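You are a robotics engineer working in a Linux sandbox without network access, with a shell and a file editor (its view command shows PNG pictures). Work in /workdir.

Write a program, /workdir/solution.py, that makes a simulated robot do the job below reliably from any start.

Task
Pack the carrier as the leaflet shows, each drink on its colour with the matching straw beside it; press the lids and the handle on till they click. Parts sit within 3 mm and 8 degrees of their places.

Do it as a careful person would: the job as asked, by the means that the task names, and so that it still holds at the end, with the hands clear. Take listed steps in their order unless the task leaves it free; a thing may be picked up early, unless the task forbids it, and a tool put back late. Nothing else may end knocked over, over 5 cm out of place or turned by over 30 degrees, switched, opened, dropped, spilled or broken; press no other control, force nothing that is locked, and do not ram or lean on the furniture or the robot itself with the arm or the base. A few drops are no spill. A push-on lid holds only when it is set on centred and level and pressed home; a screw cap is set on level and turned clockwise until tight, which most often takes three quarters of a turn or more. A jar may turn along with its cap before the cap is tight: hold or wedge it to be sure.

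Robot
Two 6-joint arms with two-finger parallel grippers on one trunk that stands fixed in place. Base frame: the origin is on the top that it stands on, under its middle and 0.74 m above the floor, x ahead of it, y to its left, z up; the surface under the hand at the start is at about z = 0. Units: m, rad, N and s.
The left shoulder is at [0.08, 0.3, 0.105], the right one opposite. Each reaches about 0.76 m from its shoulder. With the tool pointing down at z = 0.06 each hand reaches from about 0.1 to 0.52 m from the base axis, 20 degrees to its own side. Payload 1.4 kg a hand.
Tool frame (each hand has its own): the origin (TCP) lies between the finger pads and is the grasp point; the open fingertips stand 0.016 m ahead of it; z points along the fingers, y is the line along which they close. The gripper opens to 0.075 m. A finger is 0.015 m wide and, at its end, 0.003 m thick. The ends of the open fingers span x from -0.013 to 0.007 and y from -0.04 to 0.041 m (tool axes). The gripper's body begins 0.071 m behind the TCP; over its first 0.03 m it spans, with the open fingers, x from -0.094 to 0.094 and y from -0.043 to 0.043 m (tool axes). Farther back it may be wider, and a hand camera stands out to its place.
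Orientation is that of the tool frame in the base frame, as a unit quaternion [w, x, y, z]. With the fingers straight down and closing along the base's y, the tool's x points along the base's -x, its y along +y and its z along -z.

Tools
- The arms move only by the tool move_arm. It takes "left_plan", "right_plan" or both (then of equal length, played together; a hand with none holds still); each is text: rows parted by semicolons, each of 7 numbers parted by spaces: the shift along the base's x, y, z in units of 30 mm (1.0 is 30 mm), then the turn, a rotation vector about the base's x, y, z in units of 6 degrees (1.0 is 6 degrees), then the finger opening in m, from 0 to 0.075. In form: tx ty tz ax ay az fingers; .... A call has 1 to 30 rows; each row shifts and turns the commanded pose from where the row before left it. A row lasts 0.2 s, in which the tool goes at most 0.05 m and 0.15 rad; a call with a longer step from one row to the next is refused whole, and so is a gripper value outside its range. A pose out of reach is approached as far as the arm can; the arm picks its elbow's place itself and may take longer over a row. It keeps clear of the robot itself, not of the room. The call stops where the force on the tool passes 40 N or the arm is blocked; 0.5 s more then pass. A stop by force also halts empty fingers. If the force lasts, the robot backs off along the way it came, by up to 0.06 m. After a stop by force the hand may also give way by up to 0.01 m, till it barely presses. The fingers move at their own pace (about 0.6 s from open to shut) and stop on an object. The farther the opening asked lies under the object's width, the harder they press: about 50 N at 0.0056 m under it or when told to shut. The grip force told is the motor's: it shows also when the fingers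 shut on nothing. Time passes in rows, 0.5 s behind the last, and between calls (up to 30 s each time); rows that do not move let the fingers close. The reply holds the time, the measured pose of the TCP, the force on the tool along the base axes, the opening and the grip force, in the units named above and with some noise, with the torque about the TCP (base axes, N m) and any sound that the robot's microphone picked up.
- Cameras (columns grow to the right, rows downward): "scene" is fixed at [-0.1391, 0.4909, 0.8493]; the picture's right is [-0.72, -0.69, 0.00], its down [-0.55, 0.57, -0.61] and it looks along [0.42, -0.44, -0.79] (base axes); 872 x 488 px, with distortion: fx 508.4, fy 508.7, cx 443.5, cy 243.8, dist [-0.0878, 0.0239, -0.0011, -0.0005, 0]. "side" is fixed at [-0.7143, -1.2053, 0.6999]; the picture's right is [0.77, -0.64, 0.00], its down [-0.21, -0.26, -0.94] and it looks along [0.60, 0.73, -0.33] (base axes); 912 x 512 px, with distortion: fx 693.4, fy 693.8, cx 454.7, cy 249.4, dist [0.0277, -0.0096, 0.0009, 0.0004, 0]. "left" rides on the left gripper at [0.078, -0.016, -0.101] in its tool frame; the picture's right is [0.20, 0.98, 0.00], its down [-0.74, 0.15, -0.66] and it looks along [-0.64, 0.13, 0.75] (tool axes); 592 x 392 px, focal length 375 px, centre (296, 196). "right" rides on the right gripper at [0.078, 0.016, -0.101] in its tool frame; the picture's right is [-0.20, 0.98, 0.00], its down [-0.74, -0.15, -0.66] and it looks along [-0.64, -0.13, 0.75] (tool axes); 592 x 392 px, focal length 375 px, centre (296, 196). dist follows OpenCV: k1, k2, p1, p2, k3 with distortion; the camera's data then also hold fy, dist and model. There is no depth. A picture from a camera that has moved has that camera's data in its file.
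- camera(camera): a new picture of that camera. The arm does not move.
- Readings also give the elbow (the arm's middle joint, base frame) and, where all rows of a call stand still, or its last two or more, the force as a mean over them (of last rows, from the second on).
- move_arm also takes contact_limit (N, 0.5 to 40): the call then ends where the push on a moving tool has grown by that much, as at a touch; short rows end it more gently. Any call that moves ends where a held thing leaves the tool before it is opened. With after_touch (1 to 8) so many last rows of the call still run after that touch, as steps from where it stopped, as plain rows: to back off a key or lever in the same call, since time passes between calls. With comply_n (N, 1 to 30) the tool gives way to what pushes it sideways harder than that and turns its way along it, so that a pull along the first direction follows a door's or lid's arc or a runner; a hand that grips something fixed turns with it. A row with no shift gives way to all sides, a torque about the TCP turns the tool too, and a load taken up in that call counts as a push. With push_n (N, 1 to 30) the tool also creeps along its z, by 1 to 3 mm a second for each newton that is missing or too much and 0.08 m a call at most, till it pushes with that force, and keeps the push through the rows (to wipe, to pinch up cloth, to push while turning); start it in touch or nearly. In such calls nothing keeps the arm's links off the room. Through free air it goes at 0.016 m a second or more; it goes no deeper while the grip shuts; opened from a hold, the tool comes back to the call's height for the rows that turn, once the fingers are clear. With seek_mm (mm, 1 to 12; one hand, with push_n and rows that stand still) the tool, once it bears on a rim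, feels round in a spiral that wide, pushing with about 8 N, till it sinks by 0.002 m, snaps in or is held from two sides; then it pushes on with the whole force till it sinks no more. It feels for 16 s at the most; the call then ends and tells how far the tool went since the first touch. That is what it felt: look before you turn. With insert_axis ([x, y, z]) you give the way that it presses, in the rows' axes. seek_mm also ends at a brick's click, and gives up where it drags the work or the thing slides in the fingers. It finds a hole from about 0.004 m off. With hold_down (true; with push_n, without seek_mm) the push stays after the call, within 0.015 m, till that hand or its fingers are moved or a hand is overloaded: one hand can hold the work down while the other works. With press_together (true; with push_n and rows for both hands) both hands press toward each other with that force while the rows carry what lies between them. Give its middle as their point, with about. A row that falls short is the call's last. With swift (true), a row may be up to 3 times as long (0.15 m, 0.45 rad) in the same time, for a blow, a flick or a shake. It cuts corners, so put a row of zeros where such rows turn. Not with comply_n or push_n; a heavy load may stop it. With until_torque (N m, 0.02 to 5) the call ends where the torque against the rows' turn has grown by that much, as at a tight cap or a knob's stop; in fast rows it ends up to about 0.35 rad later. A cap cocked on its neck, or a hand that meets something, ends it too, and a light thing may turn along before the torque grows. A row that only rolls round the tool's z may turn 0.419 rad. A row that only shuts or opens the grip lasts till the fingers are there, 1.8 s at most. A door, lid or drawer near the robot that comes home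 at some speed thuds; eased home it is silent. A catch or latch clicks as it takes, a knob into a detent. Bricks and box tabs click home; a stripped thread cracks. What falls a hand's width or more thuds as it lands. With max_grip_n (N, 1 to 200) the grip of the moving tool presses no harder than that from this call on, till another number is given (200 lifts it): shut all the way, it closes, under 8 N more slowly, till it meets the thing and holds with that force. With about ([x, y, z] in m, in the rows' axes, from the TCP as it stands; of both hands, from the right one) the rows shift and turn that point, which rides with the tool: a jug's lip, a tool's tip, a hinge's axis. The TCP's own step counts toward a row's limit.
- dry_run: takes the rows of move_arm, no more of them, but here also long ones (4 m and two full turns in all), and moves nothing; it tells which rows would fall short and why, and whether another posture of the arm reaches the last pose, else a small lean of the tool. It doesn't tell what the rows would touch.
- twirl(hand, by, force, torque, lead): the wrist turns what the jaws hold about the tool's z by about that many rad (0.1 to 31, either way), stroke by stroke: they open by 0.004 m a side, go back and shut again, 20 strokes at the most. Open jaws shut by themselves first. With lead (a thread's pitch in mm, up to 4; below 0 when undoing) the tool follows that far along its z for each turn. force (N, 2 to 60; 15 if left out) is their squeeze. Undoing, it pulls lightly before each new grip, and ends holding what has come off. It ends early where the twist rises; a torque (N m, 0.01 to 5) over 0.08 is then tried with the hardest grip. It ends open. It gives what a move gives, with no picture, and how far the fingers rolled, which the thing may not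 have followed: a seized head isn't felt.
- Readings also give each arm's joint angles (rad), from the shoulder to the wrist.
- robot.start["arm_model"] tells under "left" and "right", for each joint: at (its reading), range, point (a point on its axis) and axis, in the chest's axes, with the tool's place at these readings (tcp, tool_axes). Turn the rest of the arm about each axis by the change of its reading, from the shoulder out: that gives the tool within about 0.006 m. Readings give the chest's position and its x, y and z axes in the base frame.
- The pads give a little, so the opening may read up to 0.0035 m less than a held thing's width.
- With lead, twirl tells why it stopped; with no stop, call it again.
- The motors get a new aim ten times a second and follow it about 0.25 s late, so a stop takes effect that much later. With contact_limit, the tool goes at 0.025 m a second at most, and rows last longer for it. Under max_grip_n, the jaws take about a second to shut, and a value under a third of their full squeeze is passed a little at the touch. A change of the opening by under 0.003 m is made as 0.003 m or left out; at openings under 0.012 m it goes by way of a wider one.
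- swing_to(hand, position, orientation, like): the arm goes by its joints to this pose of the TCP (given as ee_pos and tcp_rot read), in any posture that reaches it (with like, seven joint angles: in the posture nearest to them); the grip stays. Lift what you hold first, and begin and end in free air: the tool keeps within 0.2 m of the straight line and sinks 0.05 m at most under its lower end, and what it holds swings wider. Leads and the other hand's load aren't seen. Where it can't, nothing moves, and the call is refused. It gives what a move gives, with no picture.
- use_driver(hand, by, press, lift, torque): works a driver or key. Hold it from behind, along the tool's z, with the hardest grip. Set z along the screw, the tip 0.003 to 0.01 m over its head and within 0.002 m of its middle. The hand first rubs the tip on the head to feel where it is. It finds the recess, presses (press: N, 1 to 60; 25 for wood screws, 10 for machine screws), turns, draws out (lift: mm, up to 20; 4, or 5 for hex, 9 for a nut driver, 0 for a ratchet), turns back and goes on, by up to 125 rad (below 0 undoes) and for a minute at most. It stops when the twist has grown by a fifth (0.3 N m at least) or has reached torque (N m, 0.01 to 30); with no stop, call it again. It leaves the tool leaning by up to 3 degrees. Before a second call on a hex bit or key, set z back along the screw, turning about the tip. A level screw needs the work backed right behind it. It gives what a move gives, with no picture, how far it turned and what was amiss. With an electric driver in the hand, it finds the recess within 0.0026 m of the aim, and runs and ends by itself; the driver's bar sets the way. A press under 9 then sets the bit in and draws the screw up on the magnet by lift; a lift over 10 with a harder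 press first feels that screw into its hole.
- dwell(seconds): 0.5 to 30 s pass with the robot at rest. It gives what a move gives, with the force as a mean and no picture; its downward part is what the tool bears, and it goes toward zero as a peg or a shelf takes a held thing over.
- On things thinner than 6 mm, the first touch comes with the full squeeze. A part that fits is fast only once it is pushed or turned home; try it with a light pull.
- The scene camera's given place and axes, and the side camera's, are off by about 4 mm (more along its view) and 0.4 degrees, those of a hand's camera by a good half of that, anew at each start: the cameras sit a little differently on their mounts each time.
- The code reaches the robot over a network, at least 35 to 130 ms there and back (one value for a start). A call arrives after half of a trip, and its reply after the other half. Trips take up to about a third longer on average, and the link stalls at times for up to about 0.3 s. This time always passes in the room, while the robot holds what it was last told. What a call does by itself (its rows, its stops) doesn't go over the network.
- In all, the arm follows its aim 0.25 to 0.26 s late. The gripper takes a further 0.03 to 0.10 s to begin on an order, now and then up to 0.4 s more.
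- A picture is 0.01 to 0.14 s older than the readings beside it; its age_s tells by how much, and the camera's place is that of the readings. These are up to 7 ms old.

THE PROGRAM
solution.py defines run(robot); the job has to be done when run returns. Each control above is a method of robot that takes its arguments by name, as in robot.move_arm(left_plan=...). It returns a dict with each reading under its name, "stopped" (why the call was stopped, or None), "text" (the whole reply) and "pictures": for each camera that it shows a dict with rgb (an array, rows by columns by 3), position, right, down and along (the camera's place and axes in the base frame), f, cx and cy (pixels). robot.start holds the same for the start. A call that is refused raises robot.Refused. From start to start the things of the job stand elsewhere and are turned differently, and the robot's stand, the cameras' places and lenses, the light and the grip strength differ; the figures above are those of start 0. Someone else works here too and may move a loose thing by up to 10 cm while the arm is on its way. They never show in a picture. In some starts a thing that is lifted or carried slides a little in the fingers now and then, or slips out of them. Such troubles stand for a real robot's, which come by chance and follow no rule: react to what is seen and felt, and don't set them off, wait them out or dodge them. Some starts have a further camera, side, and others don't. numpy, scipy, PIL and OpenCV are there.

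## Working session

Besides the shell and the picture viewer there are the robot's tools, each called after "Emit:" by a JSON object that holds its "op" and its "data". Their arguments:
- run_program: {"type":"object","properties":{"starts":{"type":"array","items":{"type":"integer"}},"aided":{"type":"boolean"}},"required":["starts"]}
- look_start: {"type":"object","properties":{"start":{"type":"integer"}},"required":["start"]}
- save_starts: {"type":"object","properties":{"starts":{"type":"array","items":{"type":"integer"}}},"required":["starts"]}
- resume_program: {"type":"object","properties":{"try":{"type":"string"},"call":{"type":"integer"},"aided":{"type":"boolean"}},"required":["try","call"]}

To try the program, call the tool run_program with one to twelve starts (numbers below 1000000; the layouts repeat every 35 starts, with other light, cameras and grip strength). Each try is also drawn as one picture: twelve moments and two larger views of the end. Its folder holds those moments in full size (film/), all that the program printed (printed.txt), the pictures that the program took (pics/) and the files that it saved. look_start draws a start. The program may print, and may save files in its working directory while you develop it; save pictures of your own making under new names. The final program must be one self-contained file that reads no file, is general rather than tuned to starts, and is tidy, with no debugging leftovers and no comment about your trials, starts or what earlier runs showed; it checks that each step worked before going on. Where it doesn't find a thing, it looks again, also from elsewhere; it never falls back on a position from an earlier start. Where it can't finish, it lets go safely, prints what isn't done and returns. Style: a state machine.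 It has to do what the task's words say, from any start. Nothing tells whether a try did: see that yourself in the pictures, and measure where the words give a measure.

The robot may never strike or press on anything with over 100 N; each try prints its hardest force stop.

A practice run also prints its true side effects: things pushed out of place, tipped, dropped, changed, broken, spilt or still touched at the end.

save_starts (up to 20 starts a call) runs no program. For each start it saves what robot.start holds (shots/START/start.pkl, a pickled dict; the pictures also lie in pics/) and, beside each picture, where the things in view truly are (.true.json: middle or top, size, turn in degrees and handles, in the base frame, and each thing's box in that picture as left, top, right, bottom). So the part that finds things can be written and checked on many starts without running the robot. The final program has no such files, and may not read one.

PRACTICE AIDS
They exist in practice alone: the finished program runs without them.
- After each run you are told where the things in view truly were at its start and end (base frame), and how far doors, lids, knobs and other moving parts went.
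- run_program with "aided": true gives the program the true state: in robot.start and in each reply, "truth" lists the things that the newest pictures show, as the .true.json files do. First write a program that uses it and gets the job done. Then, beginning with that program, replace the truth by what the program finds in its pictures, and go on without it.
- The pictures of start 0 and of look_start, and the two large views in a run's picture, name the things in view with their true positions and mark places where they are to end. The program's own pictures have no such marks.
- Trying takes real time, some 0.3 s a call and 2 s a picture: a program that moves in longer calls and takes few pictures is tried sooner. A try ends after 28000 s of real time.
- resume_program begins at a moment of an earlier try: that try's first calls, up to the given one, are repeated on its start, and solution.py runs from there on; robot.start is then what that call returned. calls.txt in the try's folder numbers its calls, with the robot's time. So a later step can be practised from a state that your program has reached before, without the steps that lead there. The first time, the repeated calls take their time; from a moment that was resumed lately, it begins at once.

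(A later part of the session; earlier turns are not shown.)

View /workdir/runs/033_start136/film.png

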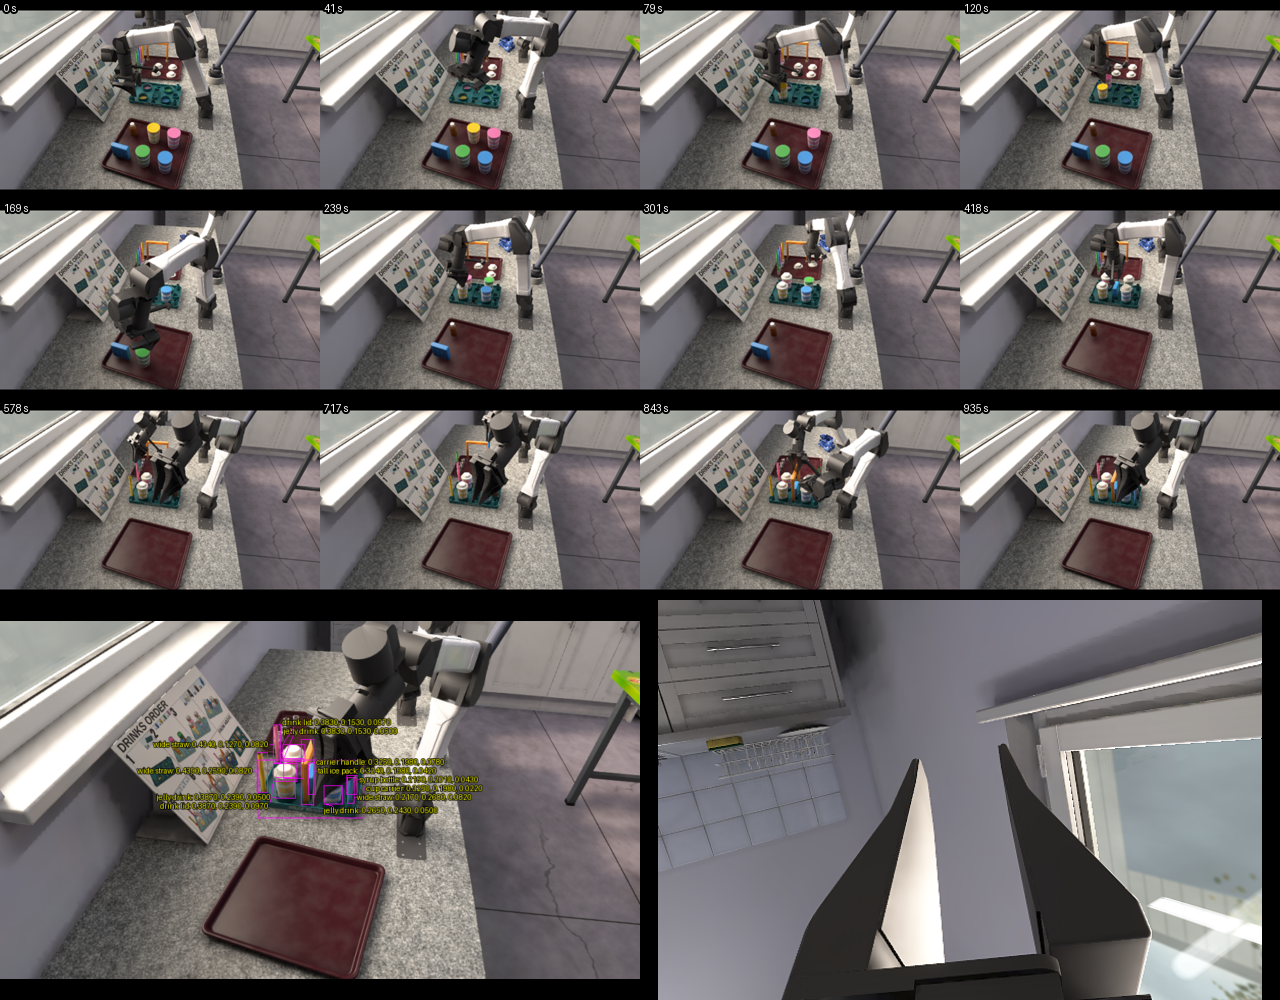

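```bash
cd /workdir && sed -n 1,377p src/p5_belief.py
```

```text
# ---------------------------------------------------------------- what the robot believes

# For each arm the filter holds five groups of six numbers, given here as (mean, standard deviation).
OFFSET, SAG, WOBBLE, BASE, MOUNT = (np.arange(6) + 6 * k for k in range(5))
ARM_PRIOR = np.hstack([[np.zeros(6), [15, 12, 15, 45, 35, 40]],                  # joint offsets, mrad
                       [[0, 0.7, 0, 5, 8.5, -4], [0, 0.4, 1.2, 2, 2, 3]],        # sag, mrad per N m
                       [np.zeros(6), [0.8, 0.8, 0.8, 1.5, 1.5, 1.5]],            # joint errors that change with posture, mrad
                       [[6, 0, -3, 0, -15, 0], [8, 4, 4, 10, 8, 0]],             # the arm's base, mm and mrad
                       [np.zeros(6), [1.2, 1.2, 3.2, 4, 4, 4]]]) / 1000          # the camera's mount, mm and mrad
BACKLASH = np.array([-3.5, -0.9, 0, -0.5, -1, -1.3]) / 1000
FLAT_DEPTH = 3 * MM
LINK_RADII = np.array([0.05] * 3 + [0.042] * 7 + [0.036] * 8 + [0.04] * 4)


@dataclass(eq=False)
class Seat:
    """A place for a part: its pose in a host (None for the table), and how far the part goes down into it."""
    host: object
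    local: np.ndarray
    depth: float


@dataclass(eq=False)
class Thing:
    """A part. Its pose `local` is given in its parent: the table (None), an arm's tool or another part."""
    name: str
    kind: Kind
    slot: np.ndarray = None
    parent: object = None
    local: np.ndarray = None
    in_stand: bool = False
    seats: list = field(default_factory=list)    # where it may belong
    home: Seat = None                            # where it was first taken from
    sightings: int = 0
    missing: bool = False
    dropped: bool = False
    seen_at: int = -1
    vain_looks: int = 0

    @property
    def found(self):
        return self.sightings >= 2 and not self.missing or isinstance(self.parent, Arm)

    @property
    def solids(self):
        return self.kind.solids + self.kind.stand * self.in_stand


def link_spheres(q):
    """Centres of the spheres that cover an arm up to its hand."""
    _, axes, places = forward(q)
    root, shoulder, elbow, bend, swivel, _ = np.moveaxis(places, -2, 0)
    stretches = ((root - 0.08 * UP, root, 3), (shoulder, elbow, 7), (elbow, bend, 8), (bend, swivel + 0.04 * axes[..., 4, :], 3), (swivel, swivel, 1))
    return np.concatenate([np.linspace(*stretch, axis=-2) for stretch in stretches], -2)


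def hand_bodies(side, opening):
    """The hand's solids with their poses in the tool frame. Its own camera sees the first five."""
    slides = {sign: pose(sign * opening / 2 * Y_AXIS) for sign in FINGERS}
    return ([(solid, slides[sign]) for sign in FINGERS for solid in FINGERS[sign]] + [(solid, np.eye(4)) for solid in PALMS[side]]
            + [(HEELS[sign], slides[sign]) for sign in HEELS])


def table_spread(where, shift_mm, turn_deg):
    """Covariance of a part's twist, from deviations along the table's axes."""
    to_part = adjoint(pose(turn=-twist_of(where)[3:]))
    return to_part @ spread(shift_mm, turn_deg) @ to_part.T


BALL = block((-36,) * 3, (36,) * 3, 35.9)
OPEN_FINGERS = Kind("fingers", [Solid(apply(where, solid.corners) / MM, "grey") for solid, where in hand_bodies("left", OPEN)[:4]])


class Belief:
    """An iterated Kalman filter over both arms' calibration and all parts' poses."""

    def __init__(self, arms, things):
        self.arms, self.things = arms, things
        self.carrier = next(thing for thing in things if thing.kind is CARRIER)
        self.slots = {arm: np.arange(30) + 30 * k for k, arm in enumerate(arms)}
        for k, thing in enumerate(things):
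            thing.slot = np.arange(6) + 30 * len(arms) + 6 * k
        self.state, deviations = np.c_[np.tile(ARM_PRIOR, len(arms)), np.zeros((2, 6 * len(things)))]
        self.covariance = np.diag(deviations ** 2)
        self.last_joints = {arm: arm.q for arm in arms}
        self.carrier_views = dict.fromkeys(arms, 0)
        self.finger_views = dict.fromkeys(arms, 0)
        self.casts = {arm: [] for arm in arms}
        self.empty_stands = []
        self.looks = 0
        self.heed = []      # parts that are checked for small shifts in every picture

    def part(self, arm, group):
        return self.state[self.slots[arm][group]]

    def joint_error(self, arm, q):
        return self.part(arm, OFFSET) + self.part(arm, WOBBLE) + self.part(arm, SAG) * weight_torque(q)

    def joints(self, arm):
        """The arm's true joint angles."""
        return arm.q + self.joint_error(arm, arm.q) + BACKLASH * np.tanh((arm.aim - arm.q) / 0.004)

    def readings(self, arm, q):
        """What the arm reads at true joint angles."""
        return q - self.joint_error(arm, q - self.joint_error(arm, q))

    def base(self, arm):
        return pose(arm.base) @ step(self.part(arm, BASE))

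    def where(self, node):
        """The pose of the table (None), an arm's tool, a seat or a part."""
        if isinstance(node, Seat):
            return self.where(node.host) @ node.local
        if isinstance(node, Arm):
            return self.base(node) @ forward(self.joints(node))[0]
        return np.eye(4) if node is None else self.where(node.parent) @ node.local @ step(self.state[node.slot])

    def camera(self, arm):
        return self.where(arm) @ arm.mount @ step(self.part(arm, MOUNT))

    def rates(self, node):
        """The twist, in the table's frame, that each number of the state gives a node."""
        if isinstance(node, Thing):
            result = self.rates(node.parent)
            result[:, node.slot] = step_rates(self.where(node.parent) @ node.local, self.state[node.slot])
            return result
        result = np.zeros((6, len(self.state)))
        if node is not None:
            _, axes, places = forward(self.joints(node))
            screws = adjoint(self.base(node)) @ np.c_[np.cross(places, axes), axes].T
            result[:, self.slots[node][:24]] = np.c_[screws, screws * weight_torque(node.q), screws, step_rates(pose(node.base), self.part(node, BASE))]
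        return result

    def relative(self, arm, node):
        """A node's pose in an arm's camera, and how the state moves it there."""
        where, camera = self.where(node), self.camera(arm)
        rates = self.rates(node) - self.rates(arm)
        rates[:, self.slots[arm][MOUNT]] -= step_rates(self.where(arm) @ arm.mount, self.part(arm, MOUNT))
        return inverse(camera) @ where, adjoint(inverse(where)) @ rates

    def doubt(self, thing, other):
        """Standard deviations of a part's pose relative to another node, in the part's own frame."""
        rates = adjoint(inverse(self.where(thing))) @ (self.rates(thing) - self.rates(other))
        return np.sqrt(np.diag(rates @ self.covariance @ rates.T).clip(0))

    def put(self, thing, parent, local, covariance):
        thing.parent, thing.local, thing.missing = parent, local, False
        self.state[thing.slot] = self.covariance[thing.slot] = self.covariance[:, thing.slot] = 0
        self.loosen(thing, covariance)

    def loosen(self, thing, covariance):
        self.covariance[np.ix_(thing.slot, thing.slot)] += covariance

    def take(self, thing, arm, grip):
        """Makes a part ride on a tool whose pads have just centred it and turned it square."""
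        local = inverse(self.where(arm)) @ self.where(thing)
        across = unit(local[1, :3] * ([1, 1, 0] if thing.kind.round and not grip.axis[2] else grip.axis ** 2))
        point = apply(local, np.multiply([grip.point], MM))[0]
        local = pose(point * [1, 0, 1]) @ pose(turn=np.cross(local[:3, :3] @ across, Y_AXIS)) @ pose(-point) @ local
        to_part = adjoint(inverse(local))
        self.put(thing, arm, local, to_part @ spread((1.0, 0.4, 1.0), (0.6, 1.2, 0.6)) @ to_part.T)

    def lose(self, thing):
        """Notes that a part has fallen, somewhere under where it was."""
        self.put(thing, None, pose(self.where(thing)[:3, 3] * [1, 1, 0]), spread(30, 0))
        thing.missing = thing.dropped = True

    def leave_stand(self, thing):
        if thing.home is None:
            thing.home = Seat(None, self.where(thing), thing.kind.depth if thing.in_stand else FLAT_DEPTH)
        self.empty_stands += [(solid, self.where(thing)) for solid in thing.kind.stand * thing.in_stand]
        thing.in_stand = False

    def feel_rim(self, thing, seat):
        """Takes in that a held part which didn't go in bears on its seat's rim, and may have turned in the fingers."""
        to_part = adjoint(inverse(thing.local))
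        self.loosen(thing, to_part @ spread(0, (0, 1.0, 0)) @ to_part.T)
        rates = (adjoint(inverse(self.where(thing))) @ (self.rates(thing) - self.rates(seat.host)))[2]
        miss = seat.depth - self.offset(thing, seat)[1]
        if abs(miss) < 3.5 * MM:
            gain = self.covariance @ rates / (rates @ self.covariance @ rates + (0.4 * MM) ** 2)
            self.state += gain * miss
            self.covariance -= np.outer(gain, rates @ self.covariance)

    def give(self, thing, seat):
        """Leaves a part that has been let go in a seat."""
        turn = inverse(self.where(seat)) @ self.where(thing)
        self.put(thing, seat.host, seat.local @ about(UP, np.pi * (turn[0, 0] < 0)), self.seat_play(thing) * (1 if seat.host else 9))

    @staticmethod
    def seat_play(thing):
        return spread((0.7, 0.7, 0.3), (0.4, 0.4, 0 if thing.kind.round else 0.5))

    def offset(self, thing, seat):
        """How a part lies off a seat: sideways, upward and tilted."""
        here, there = self.where(thing), self.where(seat)
        shift = here[:3, 3] - there[:3, 3]
        return norm(shift[:2]), shift[2], np.arccos(min(1, here[:3, 2] @ there[:3, 2]))

    def lies(self, thing):
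        return self.where(thing)[2, 2] < 0.7

    def known(self):
        return [thing for thing in self.things if thing.local is not None]

    def bodies(self, without=(), eye=None):
        """Everything that can hide something, as (solid, pose)."""
        result = list(self.empty_stands)
        for thing in self.known():
            if thing not in without and not (thing.missing and thing.parent is None):
                where = self.where(thing)
                result += [(solid, where) for solid in thing.solids]
        for arm in self.arms:
            if arm not in without:
                tool = self.where(arm)
                result += [(solid, tool @ where) for solid, where in hand_bodies(arm.side, arm.opening)[:5 if arm is eye else None]]
                if arm is not eye:
                    result += [(BALL, where) for where in self.base(arm) @ pose(link_spheres(self.joints(arm)))]
        return result

    def slacks(self, thing):
        """The ways in which a part may have been shifted unnoticed: a covariance, and the support under which it is tried."""
        if isinstance(thing.parent, Arm):
            to_part, upward = adjoint(inverse(thing.local)), np.r_[self.where(thing)[2, :3], 0, 0, 0]
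            sliding, turning = np.outer(upward, upward) * (12 * MM) ** 2, to_part @ spread((3.5, 0.7, 3.5), (1.5, 6, 1.5)) @ to_part.T
            return [(sliding + 0.06 * turning, np.inf), (turning, np.inf), (sliding + 6 * turning, 0.7)]
        if thing.parent is not None:
            slack = spread((2, 2, 4), (4, 4, 0 if thing.kind.round else 3))
            return [(slack, 0.7), (9 * slack, 0.6)]
        tilt = 1.0 if thing.in_stand else 0.0
        turn = 2 if thing.kind is CARRIER else 0 if thing.kind.round and not self.lies(thing) else 6
        slack = table_spread(thing.local, (5, 5, 0), (tilt, tilt, turn))
        return [(slack, np.inf if thing in self.heed else 0.75), (9 * slack, 0.7)]

    def fit(self, view, arm, thing, bodies, slack=0):
        expected, rates = self.relative(arm, thing)
        covariance = rates @ self.covariance @ rates.T + PICTURE_NOISE + slack
        return match(view, thing.solids, thing.kind.rims, expected, covariance, bodies, rough=thing is not self.carrier)

    def evidence(self, arm, thing, found, slack):
        """The log likelihood of a match, but for a constant, if the part may have shifted by `slack`."""
        expected, rates = self.relative(arm, thing)
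        covariance = rates @ self.covariance @ rates.T + slack
        pull = found.pull + found.information @ twist_of(inverse(expected) @ found.where)
        blend = np.eye(6) + found.information @ covariance
        return 0.5 * pull @ covariance @ np.linalg.solve(blend, pull) - 0.5 * np.linalg.slogdet(blend)[1]

    def absorb(self, arm, node, found):
        """Takes a match into the state."""
        start = self.state.copy()
        for _ in range(3):
            expected, rates = self.relative(arm, node)
            pull = found.pull + found.information @ (twist_of(inverse(expected) @ found.where) + rates @ (self.state - start))
            gain = self.covariance @ rates.T @ inverse(np.eye(6) + found.information @ rates @ self.covariance @ rates.T)
            self.state = start + gain @ pull
        self.covariance -= gain @ found.information @ rates @ self.covariance
        self.covariance = (self.covariance + self.covariance.T) / 2

    def travel(self, arm):
        """Forgets the posture-bound joint errors as far as the arm has moved."""
        keep = np.exp(-np.abs(arm.q - self.last_joints[arm]).max() / 0.5 - 0.03)
        slots = self.slots[arm][WOBBLE]
        self.last_joints[arm] = arm.q
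        self.state[slots] *= keep
        self.covariance[slots] *= keep
        self.covariance[:, slots] *= keep
        self.covariance[slots, slots] += (1 - keep ** 2) * ARM_PRIOR[1, WOBBLE] ** 2

    def sight_fingers(self, view, arm):
        expected, rates = self.relative(arm, arm)
        palm = [(PALMS[arm.side][0], expected)]
        found = match(view, OPEN_FINGERS.solids, {}, expected, rates @ self.covariance @ rates.T + PICTURE_NOISE, palm)
        if found and found.support > 0.55:
            self.absorb(arm, arm, found)
            self.finger_views[arm] += 1

    def seen_from(self, arm, without):
        to_camera = inverse(self.camera(arm))
        return [(solid, to_camera @ where) for solid, where in self.bodies(without, arm)]

    def sees(self, arm, view, points):
        """Which points of the table's frame the picture just taken shows well."""
        points = apply(inverse(self.camera(arm)), points)
        return view.shows(points, 30) & (norm(points, axis=1) < 0.5) & ~hidden(points, self.seen_from(arm, self.things), 8 * MM)

    def sight(self, view, arm, thing):
        """Checks a known part against a picture."""
        anchor = apply(inverse(self.camera(arm)) @ self.where(thing), thing.kind.solids[0].skin)
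        if not view.shows(anchor, -30).any() or anchor[:, 2].min() > 0.65:
            return
        bodies = self.seen_from(arm, [thing])
        found = unshifted = self.fit(view, arm, thing, bodies)
        if found is None:
            return
        checked, shift = thing in self.heed or thing.parent is None, 0
        for slack, tried_under in self.slacks(thing) * checked:
            shifted = found.support < tried_under and self.fit(view, arm, thing, bodies, slack)
            if shifted and shifted.merit > 10 and shifted.support > max(0.78, unshifted.support - 0.02 if found is unshifted else found.support + 0.04):
                gain = self.evidence(arm, thing, shifted, slack) - self.evidence(arm, thing, shifted, 0)
                if gain > max(3, 9 - 40 * (shifted.support - unshifted.support)):
                    found, shift = shifted, slack
        self.loosen(thing, shift)
        if found.support > 0.68 if thing.found else convincing(view, thing.kind, found, bodies):
            self.absorb(arm, thing, found)
            self.count_sighting(arm, thing)
        elif checked and found.count > 40 and found.support < (0.75 if not thing.found else 0.45 if thing.parent else 0.55):
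            covered = thing.parent is not None and any(other.parent is thing and not other.missing for other in self.things)
            thing.missing = not isinstance(thing.parent, Arm) and not covered

    def count_sighting(self, arm, thing):
        thing.sightings, thing.missing, thing.seen_at = thing.sightings + 1, False, self.looks
        self.carrier_views[arm] += thing is self.carrier

    def guesses(self, view, arm, thing, riders):
        """Where a picture suggests that a part is, as (parent, pose in it, covariance before the match, covariance after it)."""
        for seat in thing.seats * (thing.home is not None):
            if seat.host.found and not any(other.parent is seat.host and seat in other.seats for other in self.things if other is not thing):
                yield seat.host, seat.local, 4 * self.seat_play(thing), 4 * self.seat_play(thing)
        taken = np.zeros(view.size[::-1], np.float32)
        for solid, where in self.seen_from(arm, riders + [self.carrier]):
            corners = apply(where, solid.corners)
            if corners[:, 2].min() > 0.01:
                cv2.fillConvexPoly(taken, cv2.convexHull(np.rint(view.project(corners)).astype(np.int32)), 1.0)
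        loose = thing is not self.carrier
        tilt = 10 if thing.dropped else 2.2 if thing.kind.stand else 0.3 * loose
        turn = 6 if thing is self.carrier else 0 if thing.kind.round else 13
        height = (6 if thing.dropped else 2 if thing.sightings else 0.7) * loose
        for guess in likely_poses(view, self.camera(arm), thing.kind, pose(TRAY * MM * UP * loose), taken):
            yield None, guess, spread((14, 14, height), (tilt, tilt, turn)), spread((26, 26, height), (tilt, tilt, 2 * turn))
        if thing.dropped and thing.kind.topples:
            for guess in likely_poses(view, self.camera(arm), thing.kind, pose(TRAY * MM * UP) @ thing.kind.fallen, taken):
                yield None, guess, table_spread(guess, (14, 14, 4), (4, 4, 8)), table_spread(guess, (26, 26, 6), (6, 6, 16))

    def search(self, view, arm, thing):
        """Looks all over a picture for a part whose place isn't known."""
        riders = [other for other in self.known() if other is thing or self.rides_on(other, thing)]
        bodies = self.seen_from(arm, riders)
        before = thing.parent, thing.local, thing.in_stand, thing.missing, self.state.copy(), self.covariance.copy()
        best, best_merit = None, 9
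        for parent, local, narrow, wide in list(self.guesses(view, arm, thing, riders)):
            self.put(thing, parent, local, narrow)
            thing.in_stand = bool(thing.kind.stand) and thing.home is None and not self.lies(thing)
            found = self.fit(view, arm, thing, bodies)
            if found and found.merit > best_merit and convincing(view, thing.kind, found, bodies):
                best, best_merit = (parent, local, wide, found), found.merit
        if best:
            self.put(thing, *best[:3])
            self.absorb(arm, thing, best[3])
            thing.sightings = 0
            self.count_sighting(arm, thing)
        else:
            thing.parent, thing.local, thing.in_stand, thing.missing, self.state, self.covariance = before

    def rides_on(self, thing, other):
        return isinstance(thing.parent, Thing) and (thing.parent is other or self.rides_on(thing.parent, other))

    def look(self, arm):
        """Takes a picture with an arm's camera and learns all it can from it."""
        view = View(arm.shoot(), self.casts[arm])
        self.looks += 1
        self.travel(arm)
        if arm.opening > OPEN - 0.5 * MM and self.finger_views[arm] < 3:
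            self.sight_fingers(view, arm)
        if self.carrier.local is not None:
            self.sight(view, arm, self.carrier)
        if self.carrier.local is None or self.carrier.missing:
            self.search(view, arm, self.carrier)
        if self.carrier_views[arm]:
            for thing in self.known():
                if thing is not self.carrier:
                    self.sight(view, arm, thing)
            for thing in self.things:
                if thing is not self.carrier and (thing.local is None or thing.missing):
                    self.search(view, arm, thing)
        return view
```

```bash
cd /workdir && grep -H "SHIFT.* seat" runs/02[3-9]_*/log.txt | cut -c1-140 | head -60; cat runs/033_start136/pics/635_left.json | head -40 | tr -d '\n ' | cut -c1-700; cat mont.py | head -20
```

```text
runs/024_start60/log.txt:  SHIFT green drink seat [ 0.5 -0.4  0.6] [ 3.1  2.7 -0. ]
runs/024_start60/log.txt:  SHIFT lid 3 seat [ 0.1  3.  -2.9] [-2.4 -1.  -0. ]
runs/028_start105/log.txt:  SHIFT blue drink seat [-0.6  0.4 -1.2] [-3.6  1.1  0. ]
{"position":[0.184,0.1445,0.3381],"right":[-0.9566,-0.0392,-0.2888],"down":[-0.1403,0.9306,0.3381],"along":[0.2554,0.364,-0.8957],"f":374.8,"cx":296.0,"cy":196.0,"age_s":0.04}
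import sys, cv2, numpy as np
def mont(files, out, cols=2, scale=1.0, labels=None):
    ims=[]
    for i,f in enumerate(files):
        im=cv2.imread(f) if isinstance(f,str) else f
        if scale!=1: im=cv2.resize(im,None,fx=scale,fy=scale,interpolation=cv2.INTER_AREA if scale<1 else cv2.INTER_CUBIC)
        im=im.copy()
        cv2.putText(im,labels[i] if labels else (f[-34:] if isinstance(f,str) else str(i)),(4,14),cv2.FONT_HERSHEY_SIMPLEX,0.45,(0,255,255),1)
        ims.append(im)
    h=max(i.shape[0] for i in ims); w=max(i.shape[1] for i in ims)
    rows=(len(ims)+cols-1)//cols
    M=np.zeros((rows*h,cols*w,3),np.uint8)
    for k,im in enumerate(ims):
        M[(k//cols)*h:(k//cols)*h+im.shape[0],(k%cols)*w:(k%cols)*w+im.shape[1]]=im
    cv2.imwrite(out,M)
if __name__=='__main__':
    mont(sys.argv[4:],sys.argv[1],int(sys.argv[2]),float(sys.argv[3]))
```

```bash
cd /workdir && P=runs/033_start136/pics; python mont.py view/m136.png 4 0.62 $P/609_right.png $P/611_right.png $P/614_right.png $P/619_left.png $P/621_left.png $P/631_left.png $P/633_left.png $P/635_left.png $P/637_left.png $P/639_left.png $P/641_left.png $P/643_left.png $P/645_left.png $P/647_left.png $P/649_left.png; sed -n 1,311p src/p3_vision.py | sed -n 95,311p
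```

```text
@dataclass
class Outline:
    """A part's visible edge points in the camera's frame, each with the colour inside it or another of the looks below."""
    points: np.ndarray
    normals: np.ndarray
    colours: np.ndarray


def outline(view, solids, rims, where, others):
    parts = []
    for solid in solids:
        if solid.look:
            points, normals = silhouette(view, solid, where)
            alike = [(s, where) for s in solids if s is not solid and s.colour == solid.colour]
            unlike = [(s, where) for s in solids if s.colour != solid.colour]
            keep = ~hidden(points, alike, 0.5 * MM, 10.0) & ~hidden(points, unlike, 0.0)
            parts.append((points[keep], normals[keep], np.full(keep.sum(), solid.look)))
    for look, (points, outward) in rims.items():
        along = view.project(apply(where, points + np.cross(outward, UP) * 0.1 * MM))
        points = apply(where, points)
        turned_away = (outward @ where[:3, :3].T * unit(points)).sum(1)
        if look in ("richer", "paler"):
            keep = turned_away < -0.3
        else:
            keep = ~hidden(points, [(s, where) for s in solids], -0.8 * MM) & (points @ where[:3, 2] < -0.2 * norm(points, axis=1))
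            keep &= turned_away > (0.05 if look in SHADES else -1)
        parts.append((points[keep], (unit(along - view.project(points)) @ [[0, -1], [1, 0]])[keep], np.full(keep.sum(), look)))
    points, normals, colours = (np.concatenate(column) for column in zip(*parts))
    keep = view.shows(points)
    keep[keep] = ~hidden(points[keep], others)
    return Outline(points[keep], normals[keep], colours[keep])


def edge_profiles(view, edge, reach):
    """For each edge point, how much the picture looks like that edge at each offset along its normal."""
    offsets = np.arange(-reach - 6, reach + 6.1, PROFILE_STEP)
    line = view.project(edge.points)[:, None] + offsets[:, None] * edge.normals[:, None]
    across = edge.normals[:, None] @ [[0, 1], [-1, 0]]
    rgb = sum(view.sample(view.rgb, line + shift * across) for shift in (-1.3, 0, 1.3)) / 3
    slope = norm(gaussian_filter1d(rgb, 1.4, axis=1, order=1), axis=2) / PROFILE_STEP / view.level
    result = np.zeros_like(slope)
    for colour in np.unique(edge.colours):
        rows = edge.colours == colour
        if colour == "rim":
            crest = (-gaussian_filter1d(np.log(rgb[rows].mean(2) + 15), 2, axis=1, order=2)).clip(0)
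            result[rows] = crest / (crest + 0.015) * maximum_filter1d(view.sample(view.mask("teal"), line[rows]), 15, axis=1)
        elif colour == "plain":
            result[rows] = slope[rows] / (slope[rows] + 0.05)
        elif colour in ("richer", "paler"):
            chroma = np.ptp(rgb[rows], axis=2) / (rgb[rows].max(2) + 15)
            change = (gaussian_filter1d(chroma, 1.6, axis=1, order=1) * (1 if colour == "richer" else -1)).clip(0) / PROFILE_STEP
            result[rows] = change / (change + 0.04)
        elif colour == "lit face":
            fall = (-gaussian_filter1d(rgb[rows].mean(2), 1.4, axis=1, order=1)).clip(0) / PROFILE_STEP / view.level
            result[rows] = fall / (fall + 0.05) * ramp(np.roll(rgb[rows].max(2), 4, 1) / view.level, 0.85, 0.3)
        else:
            fit = view.sample(view.mask(colour), line[rows])
            inside = np.roll(maximum_filter1d(np.maximum(fit, view.sample(view.mask("any"), line[rows])), 7, axis=1), 7, 1)
            outside = np.roll(fit, -6, 1)
            weight = inside * (1 - (0 if colour == "grey" else 0.75) * outside)
            result[rows] = slope[rows] / (slope[rows] + 0.12) * gaussian_filter1d(maximum_filter1d(weight, 7, axis=1), 1, axis=1)
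    result[~((line > 1) & (line < view.size - 2)).all(-1)] = 0
    return result[:, 12:-12]


def edge_rates(view, edge, where):
    """How many pixels each edge point moves along its normal for a twist of the part in its own frame."""
    points, normals = edge.points, edge.normals
    shift = np.c_[normals, -(normals * points[:, :2]).sum(1) / points[:, 2]] * view.focal / points[:, 2:]
    return np.c_[shift @ where[:3, :3], np.cross(points - where[:3, 3], shift) @ where[:3, :3]]


def peaks(profiles, expected, window):
    """Offset and strength of the best edge near each expected offset."""
    reach = (profiles.shape[1] - 1) / 2 * PROFILE_STEP
    offsets = np.arange(profiles.shape[1]) * PROFILE_STEP - reach
    middle = profiles[:, 1:-1]
    tops = middle * (middle >= profiles[:, :-2]) * (middle > profiles[:, 2:])
    score = tops * np.exp(-0.5 * ((offsets[1:-1] - expected[:, None]) / window) ** 2)
    rows, best = np.arange(len(profiles)), score.argmax(1) + 1
    before, top, after = (profiles[rows, best + k] for k in (-1, 0, 1))
    shift = (0.5 * (before - after) / np.minimum(before - 2 * top + after, -1e-6)).clip(-0.5, 0.5)
    return offsets[best] + shift * PROFILE_STEP, tops[rows, best - 1]


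def best_guess(profiles, rates, start):
    """Annealed random search for the deviation, in standard deviations, that puts most points on edges."""
    rows = np.arange(0, len(rates), len(rates) // 200 + 1)
    middle = profiles[:, 1:-1]
    tops = (middle * (middle >= profiles[:, :-2]) * (middle > profiles[:, 2:]))[rows]
    typical = norm(rates[rows], axis=1).mean()
    guesses = start[None] * 0
    for scale in (1.2, 0.5, 0.25, 0.12, 0.06):
        guesses = np.vstack([guesses, guesses[RANDOM.integers(len(guesses), size=900)] + scale * RANDOM.normal(size=(900, 6))])
        blur = max(0.8, 0.15 * scale * typical) / PROFILE_STEP
        table = gaussian_filter1d(maximum_filter1d(tops, int(blur) * 2 + 1, axis=1), blur, axis=1)
        columns = np.rint((guesses - start) @ rates[rows].T / PROFILE_STEP + (tops.shape[1] - 1) / 2).astype(int)
        hits = table[np.arange(len(rows)), columns.clip(0, tops.shape[1] - 1)] * ((columns >= 0) & (columns < tops.shape[1]))
        score = hits.mean(1) * min(len(rates), 80) - 0.5 * (guesses ** 2).sum(1)
        guesses = guesses[np.argsort(-score)[:25]]
    return guesses[0]


@dataclass
class Match:
    """A part's pose in the camera's frame, and what the edges alone say about a twist from that pose."""
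    where: np.ndarray
    information: np.ndarray
    pull: np.ndarray
    count: int
    support: float

    @property
    def merit(self):
        """How many more points lie on edges than would in clutter."""
        return self.count * (self.support - 0.6)


def match(view, solids, rims, expected, covariance, others, rough=False):
    """Fits a part's outline to the picture, starting from its expected pose. None if too little shows.
    A rough outline is trusted less, above all for its distance."""
    values, vectors = np.linalg.eigh(covariance)
    root = vectors * np.sqrt(values.clip(0))
    deviation = np.zeros(6)
    for stage in range(4):
        where = expected @ step(root @ deviation)
        edge = outline(view, solids, rims, where, others)
        if len(edge.points) < 20:
            return None
        rates = edge_rates(view, edge, where)
        scaled = rates @ root
        unsure = np.percentile(norm(scaled, axis=1), 80)
        reach = int(np.clip((3 * unsure + 3, unsure + 3, 4, 4)[stage], 4, 60))
        profiles = edge_profiles(view, edge, reach)
        start = deviation
        if stage == 0 and unsure > 1:
            deviation = best_guess(profiles, scaled, start)
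        design = np.c_[scaled, 0.35 * (edge.colours != "rim")]
        estimate = np.r_[deviation, 0]
        for window in ((5, 3), (4, 2.5), (2, 1.5), (1.5, 1.2))[stage]:
            offsets, strengths = peaks(profiles, design @ estimate - scaled @ start, window)
            for _ in range(3):
                misses = offsets - design @ estimate + scaled @ start
                weights = ramp(strengths, 0.3, 0.3) / (1 + (misses / (0.6 * window)) ** 2) ** 2
                weights /= max(0.36, 0.008 * weights.sum())
                normal = design.T @ (design * weights[:, None])
                estimate = np.linalg.solve(normal + np.eye(7), design.T @ (weights * (offsets + scaled @ start)))
        deviation = estimate[:6]
    design = np.c_[rates, design[:, 6]]
    normal, pull = design.T @ (design * weights[:, None]), design.T @ (weights * offsets)
    share = normal[:6, 6] / (normal[6, 6] + 1)
    information, pull = normal[:6, :6] - np.outer(share, normal[6, :6]), pull[:6] - share * pull[6]
    middle = edge.points.mean(0)
    sight_line = np.r_[middle @ where[:3, :3], 0, 0, 0]
    to_part = adjoint(pose(apply(inverse(where), middle[None])[0]))
    noise = to_part @ (PICTURE_NOISE + rough * SHAPE_NOISE) @ to_part.T + rough * 0.012 ** 2 * np.outer(sight_line, sight_line)
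    soften = inverse(np.eye(6) + information @ noise)
    return Match(where, soften @ information, soften @ pull, len(offsets), float(np.mean((strengths > 0.3) & (np.abs(misses) < 1.5))))


def convincing(view, kind, found, others):
    """Whether a match is good enough for a part whose place is in doubt: edges nearly all round, and its colours inside."""
    fits = []
    for solid in kind.solids:
        if solid.colour:
            points = apply(found.where, solid.middle + 0.8 * (solid.skin - solid.middle))
            points = points[view.shows(points)]
            points = points[~hidden(points, others)]
            if len(points):
                fits += list(view.sample(view.mask(solid.colour), view.project(points)[None])[0])
    return found.support > 0.8 and (sum(fits) + 1.5) / (len(fits) + 3) > 0.3


def colour_score(view, kind, poses, taken):
    """For poses in the camera's frame: how far the part's colours fill its outline, and stop at it."""
    def read(colour, points):
        pixels = view.project(points)
        known = view.shows(points) & (view.sample(taken, pixels) < 0.5)
        return np.where(known, view.sample(view.mask(colour), pixels), 0.25)

    inside, outside = [], []
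    for solid in kind.solids:
        if solid.colour:
            skin = solid.skin[RANDOM.permutation(len(solid.skin))[:40]]
            inside.append(read(solid.colour, apply(poses, solid.middle + 0.8 * (skin - solid.middle))).mean(1))
            outward = solid.normals[(skin @ solid.normals.T - solid.offsets).argmax(1)]
            halo = apply(poses, skin + 7 * MM * outward)
            sideways = np.abs((unit(halo) * (outward @ poses[:, :3, :3].swapaxes(1, 2))).sum(-1)) < 0.45
            outside.append((read(solid.colour, halo) * sideways).sum(1) / (sideways.sum(1) + 1))
    inside += [read(colour, apply(poses, points)).mean(1) for colour, points in kind.marks.items()]
    return np.mean(inside, 0) - 0.6 * outside[0]


def likely_poses(view, camera, kind, rest, taken):
    """The few poses on the table, all resting in the way given, that the part's colours suggest."""
    anchor, upright = kind.solids[0], rest[2, 2] > 0.9
    rows, columns = np.nonzero((view.mask(anchor.colour) * (1 - taken))[::4, ::4] > 0.5)
    rays = np.c_[(np.c_[columns, rows] * 4 - view.centre) / view.focal, np.ones(len(rows))] @ camera[:3, :3].T
    rays = rays[unit(rays)[:, 2] < -0.15]
    middle = apply(rest, anchor.middle[None])[0]
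    places = camera[:3, 3] + rays * (middle[2] - camera[2, 3]) / rays[:, 2:]
    places = places[(places[:, 0] > 0.03) & (places[:, 0] < 0.56) & (np.abs(places[:, 1]) < 0.85)] * [1, 1, 0]
    spins = np.zeros(1) if kind.round and upright else np.arange(0, 180 if upright and not kind.marks else 360, 8) * DEG
    places = places[thinned(places, (3 if len(spins) == 1 else 9 if kind.marks else 6) * MM)]
    poses = (pose(places)[:, None] @ about(UP, spins) @ pose(-middle * [1, 1, 0]) @ rest).reshape(-1, 4, 4)
    if not len(poses):
        return []
    scores = np.concatenate([colour_score(view, kind, inverse(camera) @ poses[k:k + 5000], taken) for k in range(0, len(poses), 5000)])
    best = []
    while len(best) < 4 and scores.max() > 0.3:
        best.append(poses[scores.argmax()])
        scores[norm(apply(poses, anchor.corners[::16]) - apply(best[-1], anchor.corners[::16]), axis=2).max(1) < 0.025] = 0
    return best
```

View /workdir/view/m136.png

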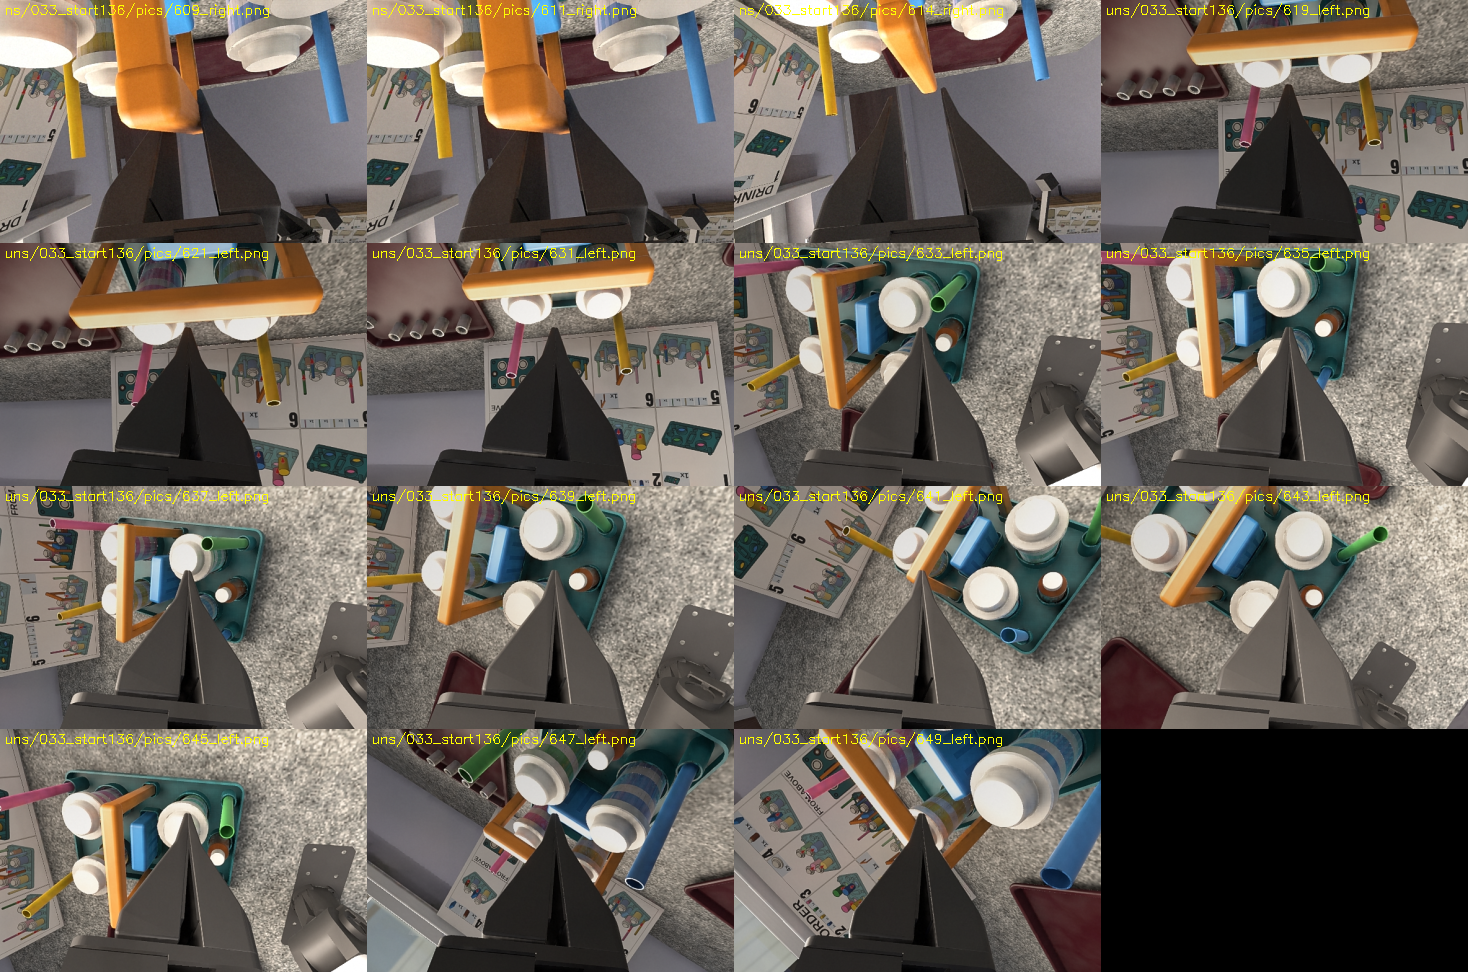

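```bash
cd /workdir && cat src/p4_arm.py | sed -n 1,75p; grep -n -A22 "^class View" src/p3_vision.py; grep -n -B1 -A8 "^def backward" src/p*.py; ls -d runs/*start{31,66,101}
```

```text
# ---------------------------------------------------------------- driving an arm

STIFFNESS = np.array([80, 80, 80, 10, 10, 10])
FRICTION_LAG = np.array([0.005, 0.006, 0.004, 0.011, 0.010, 0.008])
LOAD_LAG = np.array([0, 0.002, 0.002, 0, 0, 0])      # more for each N m that a joint bears
LEAST_SLIP = np.array([0.003, 0.004, 0.007, 0.005, 0.003, 0.004])
STEADY_LEAD = np.array([np.inf] * 4 + [0.006, 0.005])      # under which a joint stays stuck while others move
ROW_TIME, ROW_SHIFT, ROW_TURN = 0.2, 0.03, 6 * DEG


def friction_lag(q):
    return FRICTION_LAG + LOAD_LAG * np.abs(weight_torque(q))


class Blocked(Exception):
    """A move was stopped or refused."""


class FellShort(Blocked):
    """The robot went only part of the way, to keep clear of itself or within its reach."""


class Arm:
    """One arm, steered in the joint angles that it reads. Friction keeps each joint behind its aim, so the aim
    leads the goal by that lag in the direction of travel, plus a bias that is learnt as the arm moves."""

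    def __init__(self, robot, side):
        self.robot, self.side = robot, side
        model = robot.start["arm_model"][side]
        self.base = np.multiply(model["point"][0], [1, 1, 0]) + robot.start["chest position"]
        self.limits = np.sort((np.array(model["range"])[JOINTS].T - JOINT_ZERO) * JOINT_SIGN[side], axis=0)
        self.mount = camera_mount(side)
        self.bias = -LOAD_LAG
        self.jaws, self.heard = OPEN, ""
        self.gripped = 0.0      # the least width of a held part
        self.read(robot.start)
        self.aim = self.q.copy()

    def read(self, reply):
        self.reply = reply
        self.q = (np.array(reply[f"{self.side}_joint angles"])[JOINTS] - JOINT_ZERO) * JOINT_SIGN[self.side]
        tool, axes, places = forward(self.q)
        levers = np.cross(axes, tool[:3, 3] - places).T
        miss = reply[f"{self.side}_ee_pos"] - self.base - tool[:3, 3]
        self.q += levers.T @ np.linalg.solve(levers @ levers.T + 0.01 * np.eye(3), miss)
        self.opening = reply[f"{self.side}_opening"]

    def shoot(self):
        picture = self.robot.camera(camera=self.side)["pictures"][self.side]
        camera = frame(picture["right"], picture["down"], picture["along"], picture["position"] - self.base)
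        q = backward(camera @ inverse(self.mount))
        if np.isfinite(q).all():
            self.q = q
        return picture

    def send(self, aims, **options):
        """Plays joint aims, one to a row unless that would be too long a step."""
        knots = np.vstack([self.aim, np.clip(aims, self.limits[0] + 0.004, self.limits[1] - 0.004)])
        tools = forward(knots)[0]
        sizes = np.maximum(norm(np.diff(tools[:, :3, 3], axis=0), axis=1) / 0.045, norm(np.diff(tools[:, :3, :3], axis=0), axis=(1, 2)) / 0.19)
        aims = np.vstack([np.linspace(a, b, int(size) + 2)[1:] for a, b, size in zip(knots, knots[1:], sizes)])
        for first in range(0, len(aims), 30):
            batch = aims[first:first + 30]
            tools = forward(np.vstack([self.aim, batch]))[0]
            shifts = np.diff(tools[:, :3, 3], axis=0) / ROW_SHIFT
            turns = Rotation.from_matrix(tools[1:, :3, :3] @ tools[:-1, :3, :3].swapaxes(1, 2)).as_rotvec() / ROW_TURN
            rows = ";".join(" ".join(f"{number:.5f}" for number in (*row, self.jaws)) for row in np.c_[shifts, turns])
            try:
                reply = self.robot.move_arm(**{f"{self.side}_plan": rows}, **options)
            except self.robot.Refused as refusal:
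                raise Blocked(f"the {self.side} arm refused a move: {refusal}") from None
            self.read(reply)
            self.heard += reply["text"]
            self.aim = self.q.copy() if reply["stopped"] else batch[-1]
            if self.opening < self.gripped - 6 * MM:
14:class View:
15-    """A hand camera's picture with its colour cast taken out. A coloured wall can pass for a cast in one picture,
16-    so each adds its estimate to the camera's list of `casts`, of which the median counts."""
17-
18-    def __init__(self, picture, casts):
19-        rgb = np.asarray(picture["rgb"], np.float32)
20-        self.focal = picture["f"]
21-        self.centre = np.array([picture["cx"], picture["cy"]]) - 0.5
22-        self.size = np.array(rgb.shape[1::-1])
23-        pixels = cv2.blur(rgb, (5, 5))[::4, ::4].reshape(-1, 3) + 1
24-        tint = pixels / pixels.mean(1, keepdims=True)
25-        cast = np.ones(3, np.float32)
26-        for tolerance in (0.25, 0.12, 0.08):
27-            greys = (np.abs(tint / cast - 1).max(1) < tolerance) & (pixels.max(1) < 245)
28-            if greys.sum() > 200:
29-                cast = np.median(tint[greys], axis=0)
30-        casts.append(cast)
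31-        self.rgb = rgb / np.median(casts, axis=0)
32-        self.level = np.clip(np.percentile(pixels[greys].mean(1), 75) if greys.any() else 140, 90, 170)
33-        self.hue, self.saturation, value = cv2.split(cv2.cvtColor(cv2.GaussianBlur(self.rgb, (0, 0), 0.8) / 255, cv2.COLOR_RGB2HSV))
34-        self.brightness = value * 255 / self.level
35-        self.masks = {}
36-
src/p1_geometry.py-179-
src/p1_geometry.py:180:def backward(tool):
src/p1_geometry.py-181-    """Joint angles for tool poses over the arm's base; NaN where out of reach."""
src/p1_geometry.py-182-    x, z = tool[..., :3, 0], tool[..., :3, 2]
src/p1_geometry.py-183-    swivel = tool[..., :3, 3] - HAND * z - CRANK * x
src/p1_geometry.py-184-    heading = np.arctan2(swivel[..., 1], swivel[..., 0])
src/p1_geometry.py-185-    out = np.stack([np.cos(heading), np.sin(heading), 0 * heading], -1)
src/p1_geometry.py-186-    wrist = np.pi / 2 + np.arctan2(-z[..., 2], (z * out).sum(-1))
src/p1_geometry.py-187-    ahead = (swivel * out).sum(-1) - SHOULDER_OUT - WRIST * np.sin(wrist)
src/p1_geometry.py-188-    above = swivel[..., 2] - WRIST * np.cos(wrist)
runs/017_start31
runs/024_start66
runs/027_start101
```

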